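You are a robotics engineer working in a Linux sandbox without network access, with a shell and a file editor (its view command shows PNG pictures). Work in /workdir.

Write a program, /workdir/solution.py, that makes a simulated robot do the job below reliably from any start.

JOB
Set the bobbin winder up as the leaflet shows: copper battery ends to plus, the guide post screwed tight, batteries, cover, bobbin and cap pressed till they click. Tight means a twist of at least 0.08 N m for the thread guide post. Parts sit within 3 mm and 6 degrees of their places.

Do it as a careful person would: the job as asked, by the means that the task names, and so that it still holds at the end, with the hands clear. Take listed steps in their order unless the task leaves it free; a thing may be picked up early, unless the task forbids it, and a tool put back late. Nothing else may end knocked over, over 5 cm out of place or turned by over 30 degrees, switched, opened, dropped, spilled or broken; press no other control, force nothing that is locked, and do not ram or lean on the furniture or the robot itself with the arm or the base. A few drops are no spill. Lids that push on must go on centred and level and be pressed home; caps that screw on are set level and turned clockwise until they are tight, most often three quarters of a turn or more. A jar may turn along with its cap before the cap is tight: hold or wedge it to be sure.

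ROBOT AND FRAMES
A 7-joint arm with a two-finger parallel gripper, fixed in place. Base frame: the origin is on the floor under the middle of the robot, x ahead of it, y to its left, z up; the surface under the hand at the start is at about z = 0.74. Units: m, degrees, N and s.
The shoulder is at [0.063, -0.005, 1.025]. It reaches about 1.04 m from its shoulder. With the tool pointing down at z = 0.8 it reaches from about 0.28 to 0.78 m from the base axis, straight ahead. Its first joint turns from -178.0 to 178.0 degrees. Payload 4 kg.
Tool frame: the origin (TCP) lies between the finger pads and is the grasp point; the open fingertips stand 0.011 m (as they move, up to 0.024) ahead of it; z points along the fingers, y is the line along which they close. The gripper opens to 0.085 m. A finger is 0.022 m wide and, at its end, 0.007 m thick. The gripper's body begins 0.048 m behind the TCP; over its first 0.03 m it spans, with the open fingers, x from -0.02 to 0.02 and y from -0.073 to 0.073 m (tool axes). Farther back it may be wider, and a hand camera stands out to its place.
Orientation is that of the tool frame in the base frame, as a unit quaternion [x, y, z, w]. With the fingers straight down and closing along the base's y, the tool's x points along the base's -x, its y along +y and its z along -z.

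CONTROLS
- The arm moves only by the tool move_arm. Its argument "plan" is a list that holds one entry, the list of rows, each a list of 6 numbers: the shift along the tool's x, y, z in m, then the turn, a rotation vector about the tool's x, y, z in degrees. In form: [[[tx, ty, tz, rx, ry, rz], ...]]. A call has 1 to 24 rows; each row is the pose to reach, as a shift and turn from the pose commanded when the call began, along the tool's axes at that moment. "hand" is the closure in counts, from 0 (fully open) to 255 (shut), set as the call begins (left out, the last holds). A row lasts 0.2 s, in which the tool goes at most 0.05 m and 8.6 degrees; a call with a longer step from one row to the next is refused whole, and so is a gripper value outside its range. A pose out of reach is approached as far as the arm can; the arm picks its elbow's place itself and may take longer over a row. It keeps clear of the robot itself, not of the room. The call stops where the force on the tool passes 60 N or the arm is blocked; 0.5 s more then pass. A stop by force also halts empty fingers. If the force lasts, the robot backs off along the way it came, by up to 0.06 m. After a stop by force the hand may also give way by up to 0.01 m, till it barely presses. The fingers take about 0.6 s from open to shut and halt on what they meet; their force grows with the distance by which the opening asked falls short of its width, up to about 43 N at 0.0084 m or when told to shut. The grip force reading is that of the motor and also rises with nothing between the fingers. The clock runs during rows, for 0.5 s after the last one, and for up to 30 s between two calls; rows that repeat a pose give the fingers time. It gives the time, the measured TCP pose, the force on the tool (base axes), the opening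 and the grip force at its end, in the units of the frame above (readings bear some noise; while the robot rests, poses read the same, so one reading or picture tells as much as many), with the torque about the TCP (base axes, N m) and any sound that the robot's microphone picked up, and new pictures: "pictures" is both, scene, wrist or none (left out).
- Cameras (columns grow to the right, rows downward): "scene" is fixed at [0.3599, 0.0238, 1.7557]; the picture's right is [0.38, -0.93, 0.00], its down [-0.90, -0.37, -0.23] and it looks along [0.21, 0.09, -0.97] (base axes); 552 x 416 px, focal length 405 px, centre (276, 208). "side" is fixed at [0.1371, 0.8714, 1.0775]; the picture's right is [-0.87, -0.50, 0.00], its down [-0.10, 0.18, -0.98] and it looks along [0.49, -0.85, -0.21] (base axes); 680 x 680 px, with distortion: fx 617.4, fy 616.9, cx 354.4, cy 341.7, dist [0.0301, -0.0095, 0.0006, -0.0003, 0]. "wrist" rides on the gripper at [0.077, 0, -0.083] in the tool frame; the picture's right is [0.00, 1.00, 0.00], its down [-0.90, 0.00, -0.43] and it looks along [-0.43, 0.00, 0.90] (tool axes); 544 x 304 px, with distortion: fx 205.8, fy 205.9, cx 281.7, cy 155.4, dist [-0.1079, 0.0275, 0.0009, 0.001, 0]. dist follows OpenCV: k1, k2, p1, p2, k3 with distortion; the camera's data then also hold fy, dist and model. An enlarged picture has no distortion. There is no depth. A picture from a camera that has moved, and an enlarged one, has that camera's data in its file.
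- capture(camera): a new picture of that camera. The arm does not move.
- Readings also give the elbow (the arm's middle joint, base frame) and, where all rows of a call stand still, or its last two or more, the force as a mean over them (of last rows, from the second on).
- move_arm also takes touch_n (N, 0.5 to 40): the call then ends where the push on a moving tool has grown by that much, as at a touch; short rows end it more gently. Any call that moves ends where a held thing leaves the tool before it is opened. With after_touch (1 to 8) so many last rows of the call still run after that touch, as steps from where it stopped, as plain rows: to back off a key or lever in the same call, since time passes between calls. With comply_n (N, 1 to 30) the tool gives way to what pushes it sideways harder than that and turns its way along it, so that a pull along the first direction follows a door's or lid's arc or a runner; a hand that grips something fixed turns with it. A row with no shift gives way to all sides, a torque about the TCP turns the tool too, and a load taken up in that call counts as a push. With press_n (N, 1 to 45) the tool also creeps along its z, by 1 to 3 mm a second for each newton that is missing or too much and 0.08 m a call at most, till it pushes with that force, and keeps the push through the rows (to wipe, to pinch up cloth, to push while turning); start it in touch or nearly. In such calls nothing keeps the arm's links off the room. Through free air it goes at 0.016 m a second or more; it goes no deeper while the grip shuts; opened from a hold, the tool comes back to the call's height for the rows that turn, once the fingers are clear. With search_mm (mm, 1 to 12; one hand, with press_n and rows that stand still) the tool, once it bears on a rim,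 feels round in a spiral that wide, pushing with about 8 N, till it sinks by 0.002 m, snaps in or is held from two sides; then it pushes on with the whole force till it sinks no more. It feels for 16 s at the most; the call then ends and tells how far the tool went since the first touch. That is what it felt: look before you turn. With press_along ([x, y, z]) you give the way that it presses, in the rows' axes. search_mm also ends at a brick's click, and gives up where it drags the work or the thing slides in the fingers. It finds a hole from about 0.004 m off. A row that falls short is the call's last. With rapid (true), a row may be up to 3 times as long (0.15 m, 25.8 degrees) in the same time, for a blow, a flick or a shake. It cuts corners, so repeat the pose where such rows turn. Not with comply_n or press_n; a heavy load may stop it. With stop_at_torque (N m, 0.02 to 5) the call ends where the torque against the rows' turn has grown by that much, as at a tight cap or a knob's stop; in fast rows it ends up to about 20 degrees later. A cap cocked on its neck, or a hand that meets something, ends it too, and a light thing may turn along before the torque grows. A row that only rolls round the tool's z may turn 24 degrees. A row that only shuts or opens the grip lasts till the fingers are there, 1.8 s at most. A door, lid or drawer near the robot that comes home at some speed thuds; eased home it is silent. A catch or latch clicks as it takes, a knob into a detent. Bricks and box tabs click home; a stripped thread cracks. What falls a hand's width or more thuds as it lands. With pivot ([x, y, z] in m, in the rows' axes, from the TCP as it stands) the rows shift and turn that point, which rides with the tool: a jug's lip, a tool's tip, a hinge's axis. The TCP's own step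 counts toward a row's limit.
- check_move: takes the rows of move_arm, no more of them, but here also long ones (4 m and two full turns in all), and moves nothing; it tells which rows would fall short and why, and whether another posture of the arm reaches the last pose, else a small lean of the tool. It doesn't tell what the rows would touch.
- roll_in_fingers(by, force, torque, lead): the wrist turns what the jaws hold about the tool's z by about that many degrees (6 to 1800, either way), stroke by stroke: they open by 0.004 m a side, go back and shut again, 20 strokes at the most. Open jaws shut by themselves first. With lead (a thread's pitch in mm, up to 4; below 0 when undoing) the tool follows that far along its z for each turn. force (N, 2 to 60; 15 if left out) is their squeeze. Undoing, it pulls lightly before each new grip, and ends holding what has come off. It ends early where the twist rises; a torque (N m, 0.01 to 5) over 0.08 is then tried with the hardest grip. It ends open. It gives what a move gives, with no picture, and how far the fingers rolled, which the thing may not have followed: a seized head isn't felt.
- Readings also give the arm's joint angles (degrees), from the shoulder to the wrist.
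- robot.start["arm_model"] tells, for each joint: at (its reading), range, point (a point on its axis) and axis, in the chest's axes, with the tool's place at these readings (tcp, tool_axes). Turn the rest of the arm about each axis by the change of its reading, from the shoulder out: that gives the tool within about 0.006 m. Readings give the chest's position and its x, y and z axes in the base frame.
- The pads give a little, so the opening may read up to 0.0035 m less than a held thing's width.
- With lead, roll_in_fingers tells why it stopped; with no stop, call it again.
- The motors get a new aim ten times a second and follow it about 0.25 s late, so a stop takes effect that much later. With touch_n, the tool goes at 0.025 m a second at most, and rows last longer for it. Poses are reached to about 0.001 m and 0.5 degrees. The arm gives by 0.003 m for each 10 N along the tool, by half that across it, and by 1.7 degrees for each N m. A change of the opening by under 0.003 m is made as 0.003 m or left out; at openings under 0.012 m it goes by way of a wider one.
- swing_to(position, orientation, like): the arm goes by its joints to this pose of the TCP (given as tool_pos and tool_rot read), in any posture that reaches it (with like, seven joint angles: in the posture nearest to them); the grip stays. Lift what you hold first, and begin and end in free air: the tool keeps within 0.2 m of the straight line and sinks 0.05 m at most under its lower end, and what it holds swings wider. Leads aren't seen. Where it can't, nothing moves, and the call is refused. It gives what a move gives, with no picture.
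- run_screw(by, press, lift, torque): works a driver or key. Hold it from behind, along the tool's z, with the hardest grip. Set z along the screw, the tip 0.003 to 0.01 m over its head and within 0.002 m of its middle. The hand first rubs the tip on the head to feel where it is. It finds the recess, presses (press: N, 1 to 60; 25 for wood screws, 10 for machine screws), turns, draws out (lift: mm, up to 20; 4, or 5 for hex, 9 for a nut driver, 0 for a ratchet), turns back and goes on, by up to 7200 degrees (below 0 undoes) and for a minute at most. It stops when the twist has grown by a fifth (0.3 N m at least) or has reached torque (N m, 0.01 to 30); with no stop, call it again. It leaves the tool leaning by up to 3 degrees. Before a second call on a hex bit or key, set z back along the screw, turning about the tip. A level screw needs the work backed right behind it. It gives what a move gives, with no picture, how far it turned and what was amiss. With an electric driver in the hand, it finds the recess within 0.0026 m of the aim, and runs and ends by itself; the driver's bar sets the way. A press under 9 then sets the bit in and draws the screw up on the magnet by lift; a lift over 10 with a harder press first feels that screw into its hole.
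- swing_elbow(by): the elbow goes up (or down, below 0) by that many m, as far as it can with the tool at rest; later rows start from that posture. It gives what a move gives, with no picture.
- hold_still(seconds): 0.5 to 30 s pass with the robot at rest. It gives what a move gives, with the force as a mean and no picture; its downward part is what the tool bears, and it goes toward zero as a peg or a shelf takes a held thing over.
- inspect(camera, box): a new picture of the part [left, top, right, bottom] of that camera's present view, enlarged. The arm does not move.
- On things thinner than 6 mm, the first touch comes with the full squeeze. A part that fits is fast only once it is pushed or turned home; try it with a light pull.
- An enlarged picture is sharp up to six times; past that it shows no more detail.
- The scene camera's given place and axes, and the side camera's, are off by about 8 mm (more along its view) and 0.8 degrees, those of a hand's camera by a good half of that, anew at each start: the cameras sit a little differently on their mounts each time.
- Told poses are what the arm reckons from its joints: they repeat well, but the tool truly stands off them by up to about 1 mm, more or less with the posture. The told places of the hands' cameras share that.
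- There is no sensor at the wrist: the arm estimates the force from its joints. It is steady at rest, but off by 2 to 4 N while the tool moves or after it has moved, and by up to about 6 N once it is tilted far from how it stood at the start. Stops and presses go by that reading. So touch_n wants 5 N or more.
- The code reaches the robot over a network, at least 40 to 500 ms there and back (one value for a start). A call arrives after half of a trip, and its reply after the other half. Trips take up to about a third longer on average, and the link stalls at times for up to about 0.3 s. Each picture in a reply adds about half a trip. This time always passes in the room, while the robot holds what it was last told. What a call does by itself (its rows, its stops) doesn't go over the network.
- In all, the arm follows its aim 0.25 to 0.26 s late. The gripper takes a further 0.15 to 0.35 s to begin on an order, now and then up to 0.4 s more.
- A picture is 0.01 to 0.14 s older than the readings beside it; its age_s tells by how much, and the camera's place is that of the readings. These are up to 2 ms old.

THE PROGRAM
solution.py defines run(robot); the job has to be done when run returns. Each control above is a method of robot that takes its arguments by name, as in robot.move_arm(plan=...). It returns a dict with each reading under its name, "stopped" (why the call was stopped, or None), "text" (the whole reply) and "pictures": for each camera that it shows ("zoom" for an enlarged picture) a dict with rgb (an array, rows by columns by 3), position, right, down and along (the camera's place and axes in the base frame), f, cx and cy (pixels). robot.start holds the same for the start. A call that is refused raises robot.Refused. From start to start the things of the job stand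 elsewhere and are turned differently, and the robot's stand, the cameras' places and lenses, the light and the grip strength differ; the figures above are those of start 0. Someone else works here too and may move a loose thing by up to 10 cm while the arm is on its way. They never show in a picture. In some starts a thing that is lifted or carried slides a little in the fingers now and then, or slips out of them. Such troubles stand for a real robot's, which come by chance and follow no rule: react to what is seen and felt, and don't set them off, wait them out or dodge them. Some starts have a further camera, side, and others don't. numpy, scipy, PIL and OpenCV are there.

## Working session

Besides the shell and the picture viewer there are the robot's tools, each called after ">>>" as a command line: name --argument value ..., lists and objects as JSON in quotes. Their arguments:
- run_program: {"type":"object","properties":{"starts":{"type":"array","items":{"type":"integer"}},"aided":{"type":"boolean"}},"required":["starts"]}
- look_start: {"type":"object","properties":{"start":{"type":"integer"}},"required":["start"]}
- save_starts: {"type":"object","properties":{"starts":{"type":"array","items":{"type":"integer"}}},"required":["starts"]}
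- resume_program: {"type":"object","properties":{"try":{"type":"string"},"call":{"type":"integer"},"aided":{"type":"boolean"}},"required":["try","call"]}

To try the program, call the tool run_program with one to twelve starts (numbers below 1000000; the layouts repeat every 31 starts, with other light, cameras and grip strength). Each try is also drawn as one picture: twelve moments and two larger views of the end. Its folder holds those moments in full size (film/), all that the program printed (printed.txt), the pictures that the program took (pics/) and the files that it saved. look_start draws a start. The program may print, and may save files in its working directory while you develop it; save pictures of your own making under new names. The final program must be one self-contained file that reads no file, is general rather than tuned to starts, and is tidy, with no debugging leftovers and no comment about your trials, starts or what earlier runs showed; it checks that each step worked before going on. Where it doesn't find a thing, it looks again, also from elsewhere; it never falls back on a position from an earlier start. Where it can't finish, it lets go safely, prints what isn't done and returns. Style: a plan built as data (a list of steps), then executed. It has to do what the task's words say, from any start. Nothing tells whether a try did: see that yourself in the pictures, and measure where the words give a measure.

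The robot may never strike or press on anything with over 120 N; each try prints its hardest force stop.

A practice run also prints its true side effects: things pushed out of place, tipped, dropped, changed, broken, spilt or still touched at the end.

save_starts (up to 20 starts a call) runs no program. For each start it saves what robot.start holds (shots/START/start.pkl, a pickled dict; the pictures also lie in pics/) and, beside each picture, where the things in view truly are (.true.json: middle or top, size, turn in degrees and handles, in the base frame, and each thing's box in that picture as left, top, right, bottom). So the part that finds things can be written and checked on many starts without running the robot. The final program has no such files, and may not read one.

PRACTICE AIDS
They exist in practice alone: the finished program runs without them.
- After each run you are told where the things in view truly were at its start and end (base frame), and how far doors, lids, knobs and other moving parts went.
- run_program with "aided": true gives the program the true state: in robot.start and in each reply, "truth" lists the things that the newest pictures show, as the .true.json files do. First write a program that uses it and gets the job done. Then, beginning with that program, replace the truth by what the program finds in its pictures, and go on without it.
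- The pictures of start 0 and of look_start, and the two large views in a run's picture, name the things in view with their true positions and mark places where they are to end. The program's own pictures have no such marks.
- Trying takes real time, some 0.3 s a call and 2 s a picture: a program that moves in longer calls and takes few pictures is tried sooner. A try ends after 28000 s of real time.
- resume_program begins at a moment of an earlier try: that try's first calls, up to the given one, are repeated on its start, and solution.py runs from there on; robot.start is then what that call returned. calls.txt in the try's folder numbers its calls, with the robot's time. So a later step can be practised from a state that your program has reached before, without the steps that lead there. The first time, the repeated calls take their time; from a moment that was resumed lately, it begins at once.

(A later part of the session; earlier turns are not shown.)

```bash
cd /workdir && cp -r src src_v5 && cat src/*.py > solution.py && awk 'length > 120 {print FILENAME": "FNR}' solution.py; python -m pyflakes solution.py 2>&1 | head; sed -n 1,420p solution.py
```

```text
python3.13: No module named pyflakes
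"""Sets up the bobbin winder: batteries, cover, guide post, bobbin, spool and cap.

Every thing is a small painted model that is fitted to the hand camera's pictures. The same models tell which
grasps and routes are clear. PLAN, near the end, lists the steps; Job carries them out and checks each.
"""
import contextlib
import functools
import itertools
from dataclasses import dataclass

import cv2
import numpy as np
from scipy.spatial.transform import Rotation

MM = 0.001
X, Y, Z = np.eye(3)


class Trouble(Exception):
    """Something did not go as it should."""


class Slipped(Trouble):
    """The held part has left the fingers."""


class Balked(Trouble):
    """The hand could not get to a pose."""

    def __init__(self, words, goal):
        super().__init__(words)
        self.goal = goal


# ---------------------------------------------------------------- geometry

def unit(v):
    v = np.asarray(v, float)
    return v / np.maximum(np.linalg.norm(v, axis=-1, keepdims=True), 1e-12)


def rotation(vector):
    """The matrix of a rotation vector in degrees."""
    return cv2.Rodrigues(np.radians(vector))[0]


def turn(axis, degrees):
    return rotation(unit(axis) * degrees)


def turn_of(R):
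    """The rotation vector of a matrix, in degrees."""
    return Rotation.from_matrix(R).as_rotvec(degrees=True)


def angle(a, b):
    return float(np.degrees(np.arccos(np.clip(unit(a) @ unit(b), -1, 1))))


def heading(v):
    return float(np.degrees(np.arctan2(v[1], v[0])))


def wrap(degrees):
    return (degrees + 180) % 360 - 180


def align(a, b):
    """The smallest rotation that takes direction a to direction b."""
    axis = np.cross(a, b)
    if np.linalg.norm(axis) < 1e-9:
        axis = np.cross(a, X if abs(a[0]) < 0.9 else Y)
    return turn(axis, angle(a, b))


def grid(middle, half_x, half_y, pitch):
    """Points on a rectangle about a pose, in the plane of its x and y."""
    xs, ys = (np.arange(-(half // pitch), half // pitch + 1) * pitch for half in (half_x, half_y))
    return middle(np.stack(np.meshgrid(xs, ys, 0), -1).reshape(-1, 3))


class Pose:
    """A rigid placement: position p and axes R."""

    def __init__(self, p=(0, 0, 0), R=None):
        self.p = np.array(p, float)
        self.R = np.eye(3) if R is None else np.array(R, float)

    def __matmul__(self, other):
        return Pose(self(other.p), self.R @ other.R)

    def __call__(self, points):
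        return np.asarray(points) @ self.R.T + self.p

    @property
    def inv(self):
        return Pose(-self.R.T @ self.p, self.R.T)

    @property
    def axis(self):
        return self.R[:, 2]

    def moved(self, shift):
        return Pose(self.p + shift, self.R)

    def turned(self, R, about=None):
        about = self.p if about is None else about
        return Pose(about + R @ (self.p - about), R @ self.R)


# ---------------------------------------------------------------- shapes and their outlines in a picture

# Each paint is the mix of log red, green and blue in which it stands out from what is around it.
PAINTS = {
    "ground": (0, 0, 0), "chrome": (0, 0, 0), "teal": (-1, 0.6, 0.4), "blue": (-1, 0, 1),
    "copper": (1, -0.2, -0.8), "red": (1.2, -1.4, 0.2), "black": (-1.1, 0, 0.2),
    "white": (-0.3, 0, 0.8), "steel": (-1, 0, 1.2), "mat": (1, -2, 1),
}
PAINT_NAMES = list(PAINTS)
PAINT_MIX = np.array(list(PAINTS.values()), np.float32)
CHROME = PAINT_NAMES.index("chrome")


def lathe(paint, *profile, at=(0, 0)):
    """A convex turned piece from (radius, height) pairs in mm."""
    a = np.linspace(0, 2 * np.pi, 48, endpoint=False)
    rings = [np.c_[at[0] + r * np.cos(a), at[1] + r * np.sin(a), np.full_like(a, z)] for r, z in profile]
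    return np.vstack(rings) * MM, PAINT_NAMES.index(paint), max(r for r, _ in profile) * MM


def block(paint, xs, ys, zs, rounding=0.0):
    """A box piece from its ranges in mm, with rounded edges if asked."""
    low, high = np.sort([xs, ys, zs]).T
    signs = np.array(list(itertools.product((-1, 1), repeat=3)))
    corners = (low + high) / 2 + signs * ((high - low) / 2 - rounding)
    if rounding:
        octant = unit([v for v in itertools.product(range(5), repeat=3) if sum(v) == 4])
        corners = (corners[:, None] + rounding * signs[:, None] * octant).reshape(-1, 3)
    return corners * MM, PAINT_NAMES.index(paint), rounding * MM


class Shape:
    """A thing as a union of painted convex pieces that are stacked along its z, seen before a backdrop.

    Lower than `sheen` mm under its origin it mirrors the ground, so its borders there may be of any colour.
    """

    def __init__(self, *pieces, backdrop="ground", sheen=np.inf):
        self.pieces, self.sheen = pieces, sheen
        clouds, paints, roundings = zip(*pieces)
        self.points = np.vstack(clouds)
        self.first = np.cumsum([0] + [len(cloud) for cloud in clouds])
        self.paints = np.array(paints + (PAINT_NAMES.index(backdrop),))
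        self.roundings = np.array(roundings)
        self.low = np.array([cloud.min(0) for cloud in clouds])
        self.high = np.array([cloud.max(0) for cloud in clouds])
        self.bounds = self.low.min(0), self.high.max(0)
        self.radius = np.linalg.norm(self.points, axis=1).max()

    def resting(self, spot, R):
        """The pose in which the shape, turned by R, rests on a spot."""
        return Pose(spot - Z * (self.points @ R[2]).min(), R)

    def distances(self, points):
        """How far each point (rows) is from each piece (columns); below zero inside."""
        def outside(a, b):
            return np.hypot(np.maximum(a, 0), np.maximum(b, 0)) + np.minimum(np.maximum(a, b), 0)

        x, y, z = np.moveaxis(np.abs(points[:, None] - (self.low + self.high) / 2) - (self.high - self.low) / 2, -1, 0)
        return outside(outside(x + self.roundings, y + self.roundings) - self.roundings, z)

    def outline(self, pose, view, spacing):
        """Points along the paint borders that the view shows, about `spacing` pixels apart."""
        eye = pose.inv(view.camera.p)
        gap = np.abs(np.clip(eye, self.low, self.high) - eye)
        order = np.lexsort((-np.hypot(gap[:, 0], gap[:, 1]), -gap[:, 2].round(6)))
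        pixels, depth = view.project(pose(self.points))
        pixels = np.clip(pixels, -5000, 5000)
        labels = np.full(view.size[::-1], -1, np.int16)
        rows = []
        for k in order if depth.min() > 0.02 else ():
            own = pixels[self.first[k]:self.first[k + 1]].astype(np.float32)
            hull = self.first[k] + cv2.convexHull(own, returnPoints=False)[:, 0]
            cv2.fillConvexPoly(labels, (pixels[hull] * 16).round().astype(np.int32), int(k), shift=4)
            after = np.roll(hull, -1)
            ends = np.cumsum(np.linalg.norm(pixels[after] - pixels[hull], axis=1))
            at = np.arange(spacing / 2, ends[-1], spacing)
            i = np.searchsorted(ends, at)
            begin = np.r_[0, ends][i]
            rows.append(np.c_[np.full(len(at), k), hull[i], after[i], (at - begin) / (ends[i] - begin)])
        rows = np.vstack(rows) if rows else np.zeros((0, 4))
        piece, a, b = rows[:, :3].astype(int).T
        local = self.points[a] + rows[:, 3:] * (self.points[b] - self.points[a])
        pixel, _ = view.project(pose(local))
        normal = unit(pixels[b] - pixels[a])[:, ::-1] * (1, -1)
        inner, outer = (labels[tuple(np.clip((pixel + side * normal).round().astype(int), 0,
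                                             np.array(view.size) - 1).T[::-1])] for side in (-1.5, 1.5))
        keep = (inner == piece) & (self.paints[outer] != self.paints[piece]) & view.shows(pose(local))
        paints = self.paints[piece], self.paints[outer]
        mix = PAINT_MIX[paints[0]] - PAINT_MIX[paints[1]]
        mix[(paints[0] == CHROME) & (outer < 0) | (local @ pose.R[2] < -self.sheen * MM)] = 0
        return Outline(local[keep], pixel[keep], normal[keep], mix[keep])


class Outline:
    """Border points: place on the shape, pixel, outward normal and the colour step to expect."""

    def __init__(self, local, pixel, normal, mix):
        self.local, self.pixel, self.normal, self.mix = local, pixel, normal, mix

    def __len__(self):
        return len(self.local)


class View:
    """An enlarged picture. `mount` is the camera's error; `blocks` are (pose, low, high) boxes in front of it."""

    def __init__(self, picture, mount=None, blocks=()):
        self.rgb = cv2.GaussianBlur(np.asarray(picture["rgb"], np.float32), (0, 0), 0.7)
        self.size = self.rgb.shape[1::-1]
        axes = Rotation.from_matrix(np.c_[picture["right"], picture["down"], picture["along"]]).as_matrix()
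        self.told = Pose(picture["position"], axes)
        self.mount = mount or Pose()
        self.f = picture["f"]
        self.centre = np.array([picture["cx"], picture["cy"]]) - 0.5
        self.blocks = blocks
        self.lenience = 0.0  # how much a step of another colour than the expected one counts

    @property
    def camera(self):
        return self.told @ self.mount

    def project(self, points):
        seen = self.camera.inv(points)
        depth = seen[..., 2]
        return seen[..., :2] / np.maximum(depth, 1e-3)[..., None] * self.f + self.centre, depth

    def on_level(self, pixel, height):
        """Where the ray through a pixel meets a level plane."""
        camera = self.camera
        ray = camera.R @ np.r_[(pixel - self.centre) / self.f, 1]
        return camera.p + ray * (height - camera.p[2]) / ray[2]

    def scale(self, point):
        """Pixels per metre at a point."""
        return self.f / max(self.project(point)[1], 0.02)

    def shows(self, points):
        """Which points are in the picture and not behind a block."""
        pixel, depth = self.project(points)
        free = (depth > 0) & np.all((pixel > 3) & (pixel < np.array(self.size) - 4), axis=-1)
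        for pose, low, high in self.blocks:
            eye = pose.inv(self.camera.p)
            ray = pose.inv(points) - eye + 1e-9
            t0, t1 = (low - eye) / ray, (high - eye) / ray
            enter, leave = np.minimum(t0, t1).max(-1), np.maximum(t0, t1).min(-1)
            free &= ~((enter < leave) & (enter < 1) & (leave > 0))
        return free

    def sample(self, pixels):
        pixels = pixels.astype(np.float32)
        return cv2.remap(self.rgb, pixels[..., 0], pixels[..., 1], cv2.INTER_LINEAR, borderMode=cv2.BORDER_REPLICATE)

    def tints(self, points):
        """The log colours at which points show."""
        return np.log(self.sample(self.project(points)[0][None])[0] + 10)

    def edges(self, outline, reach):
        """Look up to `reach` pixels along each normal for the expected step: its offset and how clear it is."""
        pad = 3
        n = int(np.ceil(reach)) + pad
        steps = np.arange(-n, n + 1)
        line = outline.pixel[:, None] + steps[None, :, None] * outline.normal[:, None]
        along = outline.normal[:, None, ::-1] * (1, -1)
        colours = sum(self.sample(line + s * along) for s in (-1.5, 0, 1.5)) / 3
        logs = np.log(colours + 10)
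        drop = logs[:, :-4] - logs[:, 4:]
        any_colour = np.where(outline.mix.any(1), self.lenience, 0.4)[:, None] * np.linalg.norm(drop, axis=-1)
        step = np.maximum(np.einsum("ijk,ik->ij", drop, outline.mix), any_colour)
        peak = (step[:, 1:-1] >= step[:, :-2]) & (step[:, 1:-1] > step[:, 2:])
        near = np.exp(-0.5 * (steps[pad:-pad] / max(reach, 2)) ** 2)
        merit = np.where(peak, np.sqrt(np.clip(step[:, 1:-1], 0, 0.6)), 0) * near
        best = merit.argmax(1) + pad
        each = np.arange(len(best))
        clear = np.where(merit.max(1) > 0, np.clip((step[each, best - 2] - 0.03) / 0.12, 0, 1), 0)
        around = colours[each[:, None], best[:, None] + np.arange(-pad, pad + 1)]
        slope = np.maximum(np.einsum("ijk,ik->ij", np.diff(around, axis=1), around[:, -1] - around[:, 0]), 0) ** 2
        fine = slope @ np.arange(0.5 - pad, pad) / (slope.sum(1) + 1e-9)
        return steps[best] + fine, clear


def scan(shape, turns, spots, view, blur):
    """How well a view bears out the shape in each of the turns (rows), resting on each of the spots (columns)."""
    middle = spots.mean(0)
    sigma = max(0.8, blur * view.scale(middle))
    logs = cv2.GaussianBlur(np.log(view.rgb + 10), (0, 0), sigma)
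    slopes = [cv2.Sobel(logs, -1, dx, 1 - dx, scale=0.32 * np.hypot(sigma, 1)) for dx in (1, 0)]
    scores = np.zeros((len(turns), len(spots)))
    for k, R in enumerate(turns):
        pose = shape.resting(middle, R)
        outline = shape.outline(pose, view, max(2.0, shape.radius * view.scale(middle) / 6))
        if len(outline) < 8:
            continue
        pixels = view.project((spots - middle)[:, None] + pose(outline.local))[0].astype(np.float32)
        drop = -sum(cv2.remap(slope, pixels, None, cv2.INTER_LINEAR) * normal[:, None].astype(np.float32)
                    for slope, normal in zip(slopes, outline.normal.T))
        step = np.einsum("ijk,jk->ij", drop, outline.mix)
        painted = outline.mix.any(1)
        step[:, ~painted] = 0.3 * np.abs(drop[:, ~painted].sum(-1))
        weight = np.where(painted, 1, 0.4)
        votes = np.tanh(step / 0.2) * weight / weight.sum()
        lopsided = np.linalg.norm(votes @ (outline.normal - weight @ outline.normal / weight.sum()), axis=1)
        scores[k] = votes.sum(1) - lopsided
    return scores


def support(shape, pose, views):
    """The share of the shape's borders that the views bear out."""
    shares = []
    for view in views:
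        scale = view.scale(pose.p) * MM
        outline = shape.outline(pose, view, 4)
        if len(outline) < 12:
            return 0.0
        slack = max(1.2, (0.22 + 7 * min(shape.radius, 0.06)) * scale)
        offset, clear = view.edges(outline, 2 * slack)
        weight = np.where(outline.mix.any(1), 1, 0.4)
        shares.append(weight @ (clear * np.exp(-0.5 * (offset / slack) ** 2)) / weight.sum())
    return float(np.mean(shares))


def likeliest(pairs):
    """Of (support, pose) pairs, the one with the most support."""
    return max(pairs, key=lambda pair: pair[0], default=(0.0, None))


def fit(shape, pose, views, reaches, give=(0.02, 0.02, 0.02, 30, 30, 30), frame=None, anchor=None, mount=False):
    """Move a shape till its borders lie on the edges in the views.

    `reaches` are the search widths of the rounds in mm. `give` is how far the pose may leave `anchor`
    (three shifts in m, three turns in degrees) along the axes `frame`. With `mount`, the error of the hand
    camera's mounting is found along with the pose and left in the views.
    """
    anchor = anchor or pose
    frame = np.eye(3) if frame is None else frame
    prior = np.zeros((12, 12))
    prior[:6, :6] = np.kron(np.eye(2), frame.T) / np.r_[give[:3], np.radians(give[3:])][:, None]
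    prior[6:, 6:] = np.diag([1 / 0.005] * 3 + [1 / 0.01] * 3) * (1 if mount else 1e6)
    for reach in reaches:
        matches = []
        for view in views:
            pixels = max(2.0, reach * MM * view.scale(pose.p))
            outline = shape.outline(pose, view, 5)
            if len(outline):
                offset, clear = view.edges(outline, pixels)
                matches.append((view, outline, outline.pixel + offset[:, None] * outline.normal, clear, pixels))
        for _ in range(4):
            own = views[0].mount
            state = np.r_[pose.p - anchor.p, np.radians(turn_of(pose.R @ anchor.R.T)),
                          own.p, np.radians(turn_of(own.R))]
            state[6:] *= mount
            H, g = prior.T @ prior, prior.T @ prior @ state
            for view, outline, found, clear, pixels in matches:
                points, camera = pose(outline.local), view.camera
                pixel, depth = view.project(points)
                miss = np.sum((pixel - found) * outline.normal, axis=1)
                pull = np.c_[outline.normal * view.f, -np.sum((pixel - view.centre) * outline.normal, axis=1)]
                pull /= np.maximum(depth, 0.02)[:, None]
                world = pull @ camera.R.T
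                J = np.c_[world, np.cross(points - pose.p, world), -pull, -np.cross(camera.inv(points), pull)]
                soft = max(0.7, pixels / 4)
                weight = clear / (1 + (miss / soft) ** 2) / (4 * soft ** 2)
                H += J.T @ (J * weight[:, None])
                g += J.T @ (miss * weight)
            step = -np.linalg.solve(H, g)
            pose = Pose(pose.p + step[:3], Rotation.from_rotvec(step[3:6]).as_matrix() @ pose.R)
            if mount:
                own = own @ Pose(step[6:9], Rotation.from_rotvec(step[9:]).as_matrix())
                for view in views:
                    view.mount = own
    return pose


# ---------------------------------------------------------------- the winder and its parts (sizes in mm)

BAY, SPINDLE, STUD, PIN = (48, 2), (-12, -24), (-66, -26), (-52, 24)
SLOTS = (BAY[1] - 12.8, BAY[1] + 12.8)
BARE = (-10, 22), (-40, -4), (-78, 4)
LEDGES = 6, 12, 18, 25  # the heights at which a part may come to lie on the bay or its cover


def winder_shape():
    """The winder; its origin is the middle of its deck, and x points to the battery bay."""
    x = BAY[0]
    pieces = [block("white", (-95, 95), (-50, 50), (-30, 0), 5.8),
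              lathe("teal", (7.9, 0), (7.9, 7.4), at=SPINDLE),
              lathe("chrome", (3, 7.4), (3, 17.7), (1.8, 19.7), at=SPINDLE),
              lathe("chrome", (7.1, 0), (7.1, 2.9), at=STUD),
              lathe("chrome", (2.6, 2.9), (2.6, 10), (2, 11), at=STUD),
              lathe("chrome", (3, 0), (3, 52), (1.7, 54), at=PIN)]
    for side, y in zip((-1, 1), SLOTS):
        pieces += [block("black", (x + side * 26.5, x + side * 30), (BAY[1] - 23.8, BAY[1] + 23.8), (0, 15.6)),
                   block("black", (x - 14, x + 1.7), (y - 7, y + 7), (0.1, 0.1)),
                   block("copper", (x + 1.7, x + 14), (y - 7, y + 7), (0.1, 0.1)),
                   block("white", (x + 4.5, x + 11.5), (y - 1, y + 1), (0.2, 0.2)),
                   block("white", (x + 7, x + 9), (y - 3.5, y + 3.5), (0.2, 0.2)),
                   block("white", (x - 11.2, x - 4.8), (y - 1, y + 1), (0.2, 0.2))]
        for end in (-1, 1):
            span = (x + end * 15.1, x + end * 20.9)
            pieces.append(block("chrome", span, (y - 7.6, y + 7.6), (0, 3.7)))
            pieces += [block("black", span, (y + s * 7.6, y + s * 10.6), (0, 11.3)) for s in (-1, 1)]
    return Shape(*pieces)


WINDER = winder_shape()
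BATTERY = Shape(lathe("blue", (6.6, -25), (7.2, -24.4), (7.2, 11)),
                lathe("copper", (7.2, 11), (7.2, 23.5), (6.4, 24.3)))
COVER = Shape(block("teal", (-33.7, 33.7), (-27.3, 27.3), (-12, 12.6), 3.4), sheen=8)
POST = Shape(lathe("chrome", (7, -16), (7, -7)), lathe("chrome", (7, -7), (10, -4.8), (3, -2.8)),
             lathe("chrome", (3, -1.9), (10, 0.1)), lathe("black", (10, 0.1), (11, 2.6), (11, 16)))
```

```bash
cd /workdir && sed -n 421,905p solution.py
```

```text
BOBBIN = Shape(lathe("steel", (10.35, -4.9)), lathe("steel", (4.3, -4.9), (4.3, 5.8)), lathe("steel", (10.35, 5.85)),
               lathe("black", (3.2, 5.9)))
SPOOL = Shape(lathe("black", (3.6, -21.1)), lathe("white", (16, -21), (16, -18)), lathe("red", (15, -18), (15, 18)),
              lathe("white", (16, 18), (16, 21)), lathe("black", (3.6, 21.1)))
CAP = Shape(lathe("teal", (15, -8), (15, -6.2), (8.6, -3.9)), lathe("teal", (8.6, -3.9), (8.2, 7), (7.2, 8)),
            lathe("black", (3.2, 8.1)))
MAT = Shape(block("mat", (-120, 120), (-270, 270), (-9, 0)))
LEAFLET = Shape(block("white", (0, 2), (-210, 210), (0, 282)))
SHIRT = Shape(lathe("teal", (95, 0), (95, 25), (50, 70)))


@dataclass(frozen=True)
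class Grip:
    """A way to take a thing; lengths are in mm.

    across: the thing's axis along which the fingers close. at: where on its z they do.
    bite: how far the fingertips go past that point. depth: how far down its z from there the pads may reach.
    steepest: the greatest slant of the fingers to its z.
    """
    across: str
    width: float
    bite: float
    at: float = 0
    depth: float = 99
    steepest: float = 180

    def tools(self, slants):
        """The tool's poses in the thing's axes."""
        facing = Pose(R={"x": turn(Z, 90), "y": np.eye(3), "z": turn(X, 90)}[self.across])
        for slant, flip in itertools.product((0,) if self.across == "z" else slants, (0, 180)):
            R = DOWN @ turn(Y, slant) @ turn(Z, flip)
            corner = self.bite * np.cos(np.radians(slant)) + 11 * np.sin(np.radians(slant))
            point = (self.at + max(0, corner - self.depth) * (slant < 70)) * MM * Z
            if slant <= self.steepest:
                yield facing @ Pose(point + R[:, 2] * (self.bite * MM - fingertip(self.width * MM)), R)


@dataclass(frozen=True, eq=False)
class Kind:
    """What is known beforehand of a kind of thing; lengths are in mm.

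    grain: the pitch at which it is searched for.
    rests: the ways it may lie, as (tilt, first heading, last heading) from the mat's heading.
    askew: further ways in which it may lie on the battery bay.
    grips: the best first. stopovers: the ways to set it down for a new grasp, as (tilt, headings, height).
    berth: extra room that the hand gives it. slack: by how much the fingers open to let it go.
    pivot: where on its z the piece lies that looks alike from either end, if there is one.
    """
    shape: Shape
    grain: float
    rests: tuple
    grips: tuple = ()
    stopovers: tuple = ()
    askew: tuple = ()
    is_round: bool = True
    berth: float = 0
    slack: float = 8
    pivot: float = 0

    def turns(self, pitch, ahead, on_bay):
        """The orientations to try in a search."""
        step = np.clip(np.degrees(1.5 * pitch / self.shape.radius), 2, 30)
        return np.array([turn(Z, ahead + swing) @ turn(Y, tilt) @ turn(Z, spin)
                         for tilt, first, last in self.rests + (self.askew if on_bay else ())
                         for spin in ((0, 90) if tilt and not self.is_round else (0,))
                         for swing in np.arange(first, last + 1e-6, step)])

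    def differs(self, a, b):
        """Whether it is turned clearly differently in two poses."""
        return angle(a.axis, b.axis) > 20 or not self.is_round and 20 < angle(a.R[:, 0], b.R[:, 0]) < 160

    def spins(self):
        """The turns about its own z that leave it as it was."""
        return [Pose(R=turn(Z, a)) for a in range(0, 360, 15 if self.is_round else 180)]


UPRIGHT, UPENDED = (0, 0, 0), (180, 0, 0)
STAND, LAY = (0, (0,), 0), (90, (-50, 0, 50), 0)
LEAN = (42, (-120, -60, 0, 60, 120, 180), 0)  # a flat part tips back onto its base from this
LAY_ANYHOW = (90, (-130, -90, 0, 90, 130), 5)
KINDS = {
    "mat": Kind(MAT, 12, ((0, -90, 90),)),
    "leaflet": Kind(LEAFLET, 8, ((20, -24, 24),), berth=3),
    "shirt": Kind(SHIRT, 20, (UPRIGHT,)),
    "winder": Kind(WINDER, 7, ((0, 0, 359),)),
    "battery": Kind(BATTERY, 5, ((90, 0, 359),),
                    (Grip("y", 14.4, 4), Grip("z", 50, 4), Grip("y", 14.4, 4, at=17), Grip("y", 14.4, 4, at=-17)),
                    (LAY, LAY_ANYHOW), askew=((67, 0, 359), (113, 0, 359)), berth=-2.5, slack=4, pivot=-7),
    "cover": Kind(COVER, 6, ((0, 0, 179), (90, 0, 179)),
                  (Grip("y", 55.2, 4), Grip("x", 68, 4)), ((0, (0, 90), 0), LAY, LAY_ANYHOW),
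                  askew=((20, 0, 359),), is_round=False),
    "post": Kind(POST, 4, (UPRIGHT, (77, 0, 359), (90, 0, 359), (115, 0, 359), UPENDED),
                 (Grip("y", 21.6, 6.5, at=9), Grip("z", 32, 6.5)), (STAND, LAY, LAY_ANYHOW), pivot=8),
    "bobbin": Kind(BOBBIN, 4, (UPRIGHT, (35, 0, 359), (90, 0, 179)),
                   (Grip("y", 20.2, 3.3, depth=3.8), Grip("z", 11, 3.3)), (STAND, LEAN, LAY)),
    "spool": Kind(SPOOL, 5, (UPRIGHT, (90, 0, 179)),
                  (Grip("y", 31.4, 8, at=10), Grip("z", 42, 8)), (STAND, LAY, LAY_ANYHOW)),
    "cap": Kind(CAP, 4, (UPRIGHT, (35, 0, 359), (117, 0, 359), UPENDED),
                (Grip("y", 16.4, 5, at=3, depth=6, steepest=65), Grip("y", 30, 4, at=-7)),
                (STAND, LEAN, LAY, LAY_ANYHOW)),
}


# ---------------------------------------------------------------- the arm and its hand camera

SHOULDER = np.array([0.06, 0, 1.025])
UPPER_ARM, FOREARM, WRIST_TO_TCP = 0.4208, 0.3143, 0.3095
WIDE_OPEN = 0.0853
DOWN = np.diag([-1.0, 1, -1])


def fingertip(width):
    """How far the fingertips stand ahead of the TCP at an opening."""
    splay = 0.0371 - (0.085 - width) / 2
    return 0.0107 + 0.95 * (np.sqrt(0.0568 ** 2 - splay ** 2) - 0.043)


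def finger_boxes(width):
    """The fingers and their links as (low, high) boxes in the tool's axes."""
    tip, half = fingertip(width) / MM, width / 2 / MM
    sections = [(11, half, half + 8, tip - 5, tip), (11, half, half + 10.5, tip - 12, tip - 5),
                (11, half, half + 13, tip - 38, tip - 12), (14, half, half + 31, tip - 56, tip - 38),
                (20, half, max(half + 31, 64), -95, tip - 56)]
    return [np.sort([(-x, side * y0, z0), (x, side * y1, z1)], axis=0) * MM
            for x, y0, y1, z0, z1 in sections for side in (-1, 1)]


BODY_BOXES = np.array([[(-20, -38, -95), (20, 38, -48)], [(-42, -42, -360), (42, 42, -95)],
                       [(-55, -20, -118), (-26, 20, -80)], [(38, -15, -125), (96, 15, -79)],
                       [(30, -49, -158), (76, 49, -134)]]) * MM


@functools.lru_cache(maxsize=None)
def hand_points(millimetres):
    """Points on the surface of the hand at an opening, closer together near the fingertips."""
    clouds = []
    for low, high in [*finger_boxes(millimetres * MM), *BODY_BOXES]:
        spacing = np.interp(-high[2], (0, 0.04, 0.1), (0.004, 0.007, 0.016))
        lines = [np.linspace(a, b, 2 + int((b - a) / spacing)) for a, b in zip(low, high)]
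        points = np.stack(np.meshgrid(*lines), -1).reshape(-1, 3)
        clouds.append(points[np.any((points == low) | (points == high), axis=1)])
    return np.vstack(clouds)


def outward(point):
    """The level direction from the shoulder to a point."""
    return unit((point - SHOULDER) * (1, 1, 0))


def stance(pose):
    """A tool pose as position, lean and roll. The roll is nil with the camera on the far side."""
    lean = align(-Z, pose.axis)
    return np.r_[pose.p, turn_of(lean)[:2], wrap(heading(lean.T @ pose.R[:, 0]) - heading(outward(pose.p)))]


def between(start, goal, step, degrees=8):
    """Evenly spaced tool poses up to a goal, rolling the way that keeps the last joint off its stops."""
    def pose_at(s):
        return Pose(s[:3], rotation([s[3], s[4], 0]) @ turn(Z, s[5] + heading(outward(s[:3])) + 180) @ DOWN)

    a, b = stance(start), stance(goal)
    rough = [pose_at(s) for s in np.linspace(a, b, 9)]
    swing = 8 * max(np.linalg.norm(turn_of(p.R.T @ q.R)) for p, q in zip(rough, rough[1:]))
    count = int(max(np.linalg.norm(goal.p - start.p) / step, swing / degrees)) + 1
    return [pose_at(s) for s in np.linspace(a, b, count + 1)[1:]]


def posture(pose):
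    """About the joint angles that reach a tool pose with the elbow up."""
    wrist = pose.p - WRIST_TO_TCP * pose.axis - SHOULDER
    span = np.linalg.norm(wrist)
    at_shoulder, at_wrist = (np.degrees(np.arccos(np.clip((a * a + span * span - b * b) / (2 * a * span), -1, 1)))
                             for a, b in ((UPPER_ARM, FOREARM), (FOREARM, UPPER_ARM)))
    hand = (turn(Z, heading(wrist)) @ turn(Y, angle(wrist, Z) + at_wrist)).T @ pose.axis
    return [heading(wrist), angle(wrist, Z) - at_shoulder, 0, at_shoulder + at_wrist, 0,
            heading(hand[::-2]), stance(pose)[5]]


def strain(pose, allowance=0.0):
    """How awkward a tool pose is for the arm: about 1 is much, and infinite is too much."""
    span, tilt = np.linalg.norm(pose.p - WRIST_TO_TCP * pose.axis - SHOULDER), angle(pose.axis, -Z)
    if not 0.29 - 0.02 * allowance < span < 0.728 + 0.005 * allowance or tilt > 66 + 5 * allowance:
        return np.inf
    swivel, pitch, _, _, _, bend, roll = posture(pose)
    if max(abs(swivel) / 100, abs(bend) / 108) > 1 + 0.055 * allowance:
        return np.inf
    if abs(roll) > 145 + 15 * allowance or pitch < 8 - 6 * allowance:
        return np.inf
    return ((tilt / 60) ** 2 + (roll / 145) ** 4 + 0.1 * (roll / 145) ** 2 + 0.5 * (max(0, span - 0.69) / 0.04) ** 2
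            + np.interp(bend, (-10, 30), (0.5, 0)) + np.interp(pitch, (8, 20), (0.3, 0))
            + np.interp(abs(swivel), (60, 100), (0, 0.4)) * (1 + 2 * (roll / 145) ** 2))


class Arm:
    """The robot's controls in terms of poses. Rows start from the measured pose, which takes out its lag."""

    def __init__(self, robot):
        self.robot = robot
        self.clicks = 0
        self.gripped = 0.0  # the width of what the fingers shut on
        self.read(robot.start)
        self.lens = robot.start["pictures"]["wrist"]
        self.eye = self.pose.inv @ View(self.lens).told
        self.mount = Pose()

    def read(self, reply):
        self.pose = Pose(reply["tool_pos"], Rotation.from_quat(reply["tool_rot"]).as_matrix())
        self.width, self.joints = reply["width"], reply["joint angles"]
        self.clicks += "snap" in reply["text"]
        return reply

    def follow(self, poses, **options):
        """Go through poses. Tells whether a touch that was asked for ended the move."""
        for first in range(0, len(poses), 22):
            steps = [self.pose.inv @ pose for pose in poses[first:first + 22]]
            rows = [np.r_[step.p, turn_of(step.R)].tolist() for step in steps + steps[-1:]]
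            reply = self.read(self.robot.move_arm(plan=[rows], **options))
            if self.width < self.gripped - 0.004:
                self.gripped = 0.0
                raise Slipped("the part has slipped out of the fingers")
            if "as much as was asked" in (reply["stopped"] or ""):
                return True
            if reply["stopped"]:
                raise Trouble(reply["stopped"])
            if "out of reach" in reply["text"]:
                raise Balked("a pose was out of reach", poses[-1])
        return False

    def move(self, goal, step=0.03):
        self.follow(between(self.pose, goal, step))

    def feel(self, goal, force, step=0.002):
        """Creep toward a goal till the push has grown by `force`. Tells whether it has."""
        step = max(step, np.linalg.norm(goal.p - self.pose.p) / 21.5)
        return self.follow(between(self.pose, goal, step), touch_n=force)

    def jaws(self, width):
        counts = int(np.clip(round(255 * (1 - width / WIDE_OPEN)), 0, 255))
        self.read(self.robot.move_arm(plan=[[[0] * 6] * 2], hand=counts))
        self.gripped = 0.0 if width else self.width

    def twist(self, degrees, **options):
        """One stroke on a screw head, clockwise if positive, ending open. Tells whether the twist has risen."""
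        reply = self.read(self.robot.roll_in_fingers(by=degrees, **options))
        self.gripped = 0.0
        if "hold nothing" in (reply["stopped"] or ""):
            raise Slipped("there is nothing between the fingers to turn")
        return "twist" in (reply["stopped"] or "")

    def raise_elbow(self):
        """Bring a drifted elbow back up, unless a straight wrist would flip. Tells whether the joints have room."""
        if abs(self.joints[2]) > 30 and abs(self.joints[5]) > 25:
            self.read(self.robot.swing_elbow(by=0.3))
        return np.all(np.abs(self.joints)[[2, 4, 6]] < (90, 120, 165))

    def swing(self, goal):
        """Go to a pose by the joints, into the posture with the elbow up. Tells whether the arm could."""
        position, orientation = goal.p.tolist(), Rotation.from_matrix(goal.R).as_quat().tolist()
        try:
            self.read(self.robot.swing_to(position=position, orientation=orientation, like=posture(goal)))
        except self.robot.Refused:
            return False
        return True

    def aimed(self, target, distance, tilt, side=0):
        """The tool pose that shows a target well above the fingers in the picture."""
        R = turn(Z, heading(outward(target)) + side + 180) @ DOWN @ turn(Y, tilt)
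        ray = R @ self.eye.R @ unit([0, -0.22, 1])
        return Pose(target - distance * ray - R @ self.eye.p, R)

    def look(self, point=None, size=None):
        """The hand camera's whole view, or the part of it that shows `size` metres about a point."""
        whole = np.array(self.lens["rgb"].shape[1::-1], float)
        middle, half = whole / 2, whole / 2
        if point is not None:
            seen = (self.pose @ self.eye @ self.mount).inv(point)
            ray = seen[:2] / seen[2]
            k1, k2 = self.lens["dist"][:2]
            middle = ray * (1 + k1 * (ray @ ray) + k2 * (ray @ ray) ** 2) * self.lens["f"]
            half = half * np.clip(size / seen[2] * self.lens["f"] / whole[1], 1 / 6, 1)
            middle = np.clip(middle + (self.lens["cx"], self.lens["cy"]), half, whole - half)
        reply = self.robot.inspect(camera="wrist", box=np.r_[middle - half, middle + half].tolist())
        self.clicks += "snap" in reply["text"]
        blocks = [(self.pose, low - 0.7 * MM, high + 0.7 * MM) for low, high in finger_boxes(self.width)]
        return View(reply["pictures"]["zoom"], self.mount, blocks)


# ---------------------------------------------------------------- what is on the table

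SQUARE = (0.02, 0.02, 2e-4, 0.1, 0.1, 20)  # how far a fit may move a part that rests squarely
GREEN = (-1, 1.3, -0.3)  # the mix in which teal stands out from grey and from blue


class Thing:
    """A thing on the table. Its pose is None while unknown; once mounted, `seat` is its pose on the winder."""

    def __init__(self, name):
        self.name, self.kind, self.shape = name, KINDS[name], KINDS[name].shape
        self.dismount()

    def dismount(self):
        self.pose = self.seat = None
        self.fast = False


class Room:
    """The things as last seen: what they stand on, and how near the hand may come."""

    def __init__(self, part_names):
        self.table = 0.74
        self.mat, self.leaflet, self.shirt, self.winder = map(Thing, ("mat", "leaflet", "shirt", "winder"))
        self.parts = [Thing(name) for name in part_names]
        self.vacated = []  # where the batteries lay: their chocks stay there
        self.plus = {}  # for each battery slot, the way along the winder's x to its plus mark
        self.white = np.zeros(3)  # the log colour of the winder's deck

    def known(self):
        """The things whose poses are known; mounted parts go where the winder goes."""
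        for part in self.parts:
            if part.seat:
                part.pose = self.winder.pose and self.winder.pose @ part.seat
        return [t for t in (self.mat, self.leaflet, self.shirt, self.winder, *self.parts) if t.pose is not None]

    def ground(self, points, without=None):
        """The points set down on what is under them: the table, the mat or the winder's deck."""
        heights = np.full(len(points), self.table)
        for base in (self.mat, self.winder):
            if base.pose is not None and base is not without:
                heights[np.all(np.abs(base.pose.inv(points)[:, :2]) < base.shape.high[0, :2], axis=1)] = base.pose.p[2]
        return np.c_[points[:, :2], heights]

    def over_bay(self, points):
        """Which points are over the battery bay or right beside it."""
        return np.all(np.abs(self.winder.pose.inv(points)[:, :2] / MM - BAY) < (40, 34), axis=1)

    def perches(self, points, thing):
        """The spots at the points on which a thing may rest. A part may lie on the bay too, but inside nothing."""
        spots = self.ground(points, without=thing)
        if thing in self.parts:
            bay = spots[self.over_bay(spots)]
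            spots = np.vstack([spots, *(bay + height * MM * Z for height in LEDGES)])
            spots = spots[self.elbow_room(spots, (thing,)) > 0]
        return spots

    def is_taken(self, point, thing):
        """Whether a point lies inside another part of a thing's kind, or too near it for the thing's middle."""
        return any(twin.shape.distances(twin.pose.inv([point])).min() < 0.004
                   for twin in self.known() if twin.kind is thing.kind and twin is not thing)

    def gaps(self, points, without=()):
        """The distances from a cloud of points to the table and to each thing near it."""
        gaps = [points[:, 2].min() - self.table]
        for thing in self.known():
            if thing not in without:
                local = thing.pose.inv(points)
                low, high = thing.shape.bounds
                near = local[np.all((local > low - 0.025) & (local < high + 0.025), axis=1)]
                if len(near):
                    gaps.append(thing.shape.distances(near).min() - thing.kind.berth * MM)
        return np.array(gaps)

    def elbow_room(self, spots, without=()):
        """For each spot on the ground, the distance to the nearest thing that stands on the table or mat."""
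        room = np.full(len(spots), 0.2)
        for thing in self.known():
            if thing is not self.mat and thing not in without:
                room = np.minimum(room, thing.shape.distances(thing.pose.inv(spots + 0.006 * Z)).min(1))
        return room

    def looks(self, thing):
        """The shape that a thing shows; the winder's takes in the parts mounted on it."""
        if thing is not self.winder:
            return thing.shape
        return Shape(*WINDER.pieces, *((part.seat(points), paint, 0) for part in self.parts if part.seat
                                       for points, paint, _ in part.shape.pieces))

    def read_deck(self, views):
        """Find the end of each battery slot that bears the copper plus mark, and note how white shows."""
        def tint(x, y):
            points = self.winder.pose(grid(Pose((x * MM, y * MM, 0)), 0.004, 0.006, 0.002))
            return np.mean([view.tints(points) for view in views], axis=(0, 1))

        self.plus = {y: 1 if (tint(BAY[0] + 8, y) - tint(BAY[0] - 8, y)) @ PAINTS["copper"] > 0 else -1 for y in SLOTS}
        self.white = np.median([tint(x, y) for x, y in BARE], axis=0)

    def vet_cover(self, cover, score, pose, views):
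        """A cover has to be teal inside its outline. Its top is smooth, while its hollow side shows edges."""
        inside = grid(pose, 0.028, 0.022, 0.002)
        if np.median([(view.tints(inside) - self.white) @ GREEN for view in views]) < 0.12:
            return 0.0, pose
        sides = [pose, pose @ Pose(R=turn(X, 180))]
        for (side, other), view in itertools.product((sides, sides[::-1]), views):
            if angle(side.axis, view.camera.p - side.p) < 60:
                face = grid(side.moved(0.012 * side.axis), 0.027, 0.021, MM)
                steps = sum(np.abs(view.tints(face + MM * way) - view.tints(face - MM * way)) for way in side.R.T[:2])
                return score, side if np.percentile(steps, 97) < 0.45 else other
        return score, max(sides, key=lambda side: side.axis @ (cover.pose or pose).axis)

    def sweep(self, thing, views, spots, pitch, on_bay=False):
        """The orientations tried, and for each view how well each of them fits at each spot."""
        ahead = heading(outward(spots.mean(0)) if self.mat.pose is None else self.mat.pose.R[:, 0])
        turns = thing.kind.turns(pitch, ahead, on_bay)
        return turns, [scan(self.looks(thing), turns, spots, view, 0.6 * pitch) for view in views]

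    def hypotheses(self, thing, views, spots, pitch):
        """Differing poses about the spots that suit one view or all: the best few, and the best of each tilt."""
        spots = self.perches(spots, thing)
        turns, tables = self.sweep(thing, views, spots, pitch, thing in self.parts and self.over_bay(spots).any())
        for scores in tables + [sum(tables)] * (len(views) > 1):
            rank, taken = scores.max(1), []
            for k in np.argsort(-rank):
                new_tilt = all(abs(turns[k, 2, 2] - R[2, 2]) > 0.01 for R in taken)
                new_turn = all(np.linalg.norm(turns[k] - R) > 0.6 for R in taken) and len(taken) < 4
                if rank[k] >= 0.55 * rank.max() > 0 and (new_tilt or new_turn):
                    taken.append(turns[k])
                    yield self.looks(thing).resting(spots[scores[k].argmax()], turns[k])

    def settled(self, thing, pose, views, reaches):
        """The support and the pose of a thing that is fitted as resting squarely."""
        shape = self.looks(thing)
        pose = fit(shape, pose, views, reaches, SQUARE if thing in self.parts else (0.02, 0.02, 0.003, 0.3, 0.3, 20))
        return support(shape, pose, views), pose

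    def propped(self, part, pose, views, reaches, lean):
        """The same for a part that may lean on something, which counts as a little less likely."""
        pose = pose.turned(rotation(lean)).moved(0.7 * part.shape.radius * np.radians(np.linalg.norm(lean)) * Z)
        pose = fit(part.shape, pose, views, reaches, (0.02, 0.02, 0.002 * len(views), 12, 12, 20))
        points = pose(part.shape.points)
        sunk = self.table - points[:, 2].min()
        if sunk > 0:
            pose = fit(part.shape, pose.moved(sunk * Z), views, reaches[-3:], SQUARE)
        return support(part.shape, pose, views) - 0.08, pose

    def recognise(self, thing, views, spots, pitch):
        """The support and the best pose of a thing about the spots. A part's best fits are begun anew from near by."""
        def best(count):
            poses = []
            for _, pose in sorted(found, key=lambda pair: -pair[0]):
                if all(thing.kind.differs(pose, other) for other in poses):
                    poses.append(pose)
            return poses[:count]

        reaches, thorough = pitch / MM * np.array([2, 1.3, 0.7, 0.4, 0.25]), len(views) > 1
        found = [self.settled(thing, pose, views, reaches) for pose in self.hypotheses(thing, views, spots, pitch)]
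        if thing.kind.pivot:
            found += [self.settled(thing, pose.turned(turn(Z, 180), pose(thing.kind.pivot * MM * Z)), views, reaches)
                      for pose in best(3)]
        if thing in self.parts:
            level = [X, Y, -X, -Y] * thorough
            found += [self.settled(thing, pose.moved(0.002 * way).turned(turn(Z, swing)), views, reaches)
                      for pose in best(2) for way in level for swing in (-7, 7)]
            found += [self.propped(thing, pose, views, reaches, 9 * way)
                      for pose in best(1 + 2 * thorough) for way in (0 * Z, *level)]
        score, pose = likeliest(pair for pair in found if not self.is_taken(pair[1].p, thing))
        return self.vet_cover(thing, score, pose, views) if pose and thing.name == "cover" else (score, pose)

    def candidates(self, thing, view, count):
        """The likeliest places of a thing in a wide view, best first."""
        pitch = thing.kind.grain * MM
        spots = self.perches(grid(self.mat.pose, 0.29, 0.46, pitch), thing)
        spots = spots[view.shows(spots) & (self.elbow_room(spots) > 0.004)]
        if self.leaflet.pose is not None:
            behind = self.leaflet.pose.inv(spots)
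            spots = spots[(behind[:, 0] < 0) | (np.abs(behind[:, 1]) > LEAFLET.high[0, 1])]
        off_mat = MAT.distances(self.mat.pose.inv(spots))[:, 0]
        _, (scores,) = self.sweep(thing, [view], spots, pitch)
        scores = scores.max(0) * np.interp(off_mat, (0.09, 0.2), (1, 0.6))
        for _ in range(count):
            best = spots[scores.argmax()]
            yield best
            scores[np.linalg.norm(spots - best, axis=1) < max(0.02, 0.7 * thing.shape.radius)] = -1

    def free_spots(self, part):
        """Three roomy places on the mat, within easy reach, to set a part down."""
        spots = grid(self.mat.pose, 0.095, 0.245, 0.019)
        room = self.elbow_room(spots, (part,))
        for place in self.vacated:
            room = np.minimum(room, np.linalg.norm((spots - place)[:, :2], axis=1) - 0.02)
        reach = np.linalg.norm((spots - SHOULDER)[:, :2], axis=1)
        merit = np.where(room > part.shape.radius + 0.005, np.minimum(room, 0.08) - 0.2 * np.abs(reach - 0.55), -1)
        for _ in range(3):
            if merit.max() > -1:
                best = spots[merit.argmax()]
                yield best
                merit[np.linalg.norm(spots - best, axis=1) < 0.07] = -1
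```

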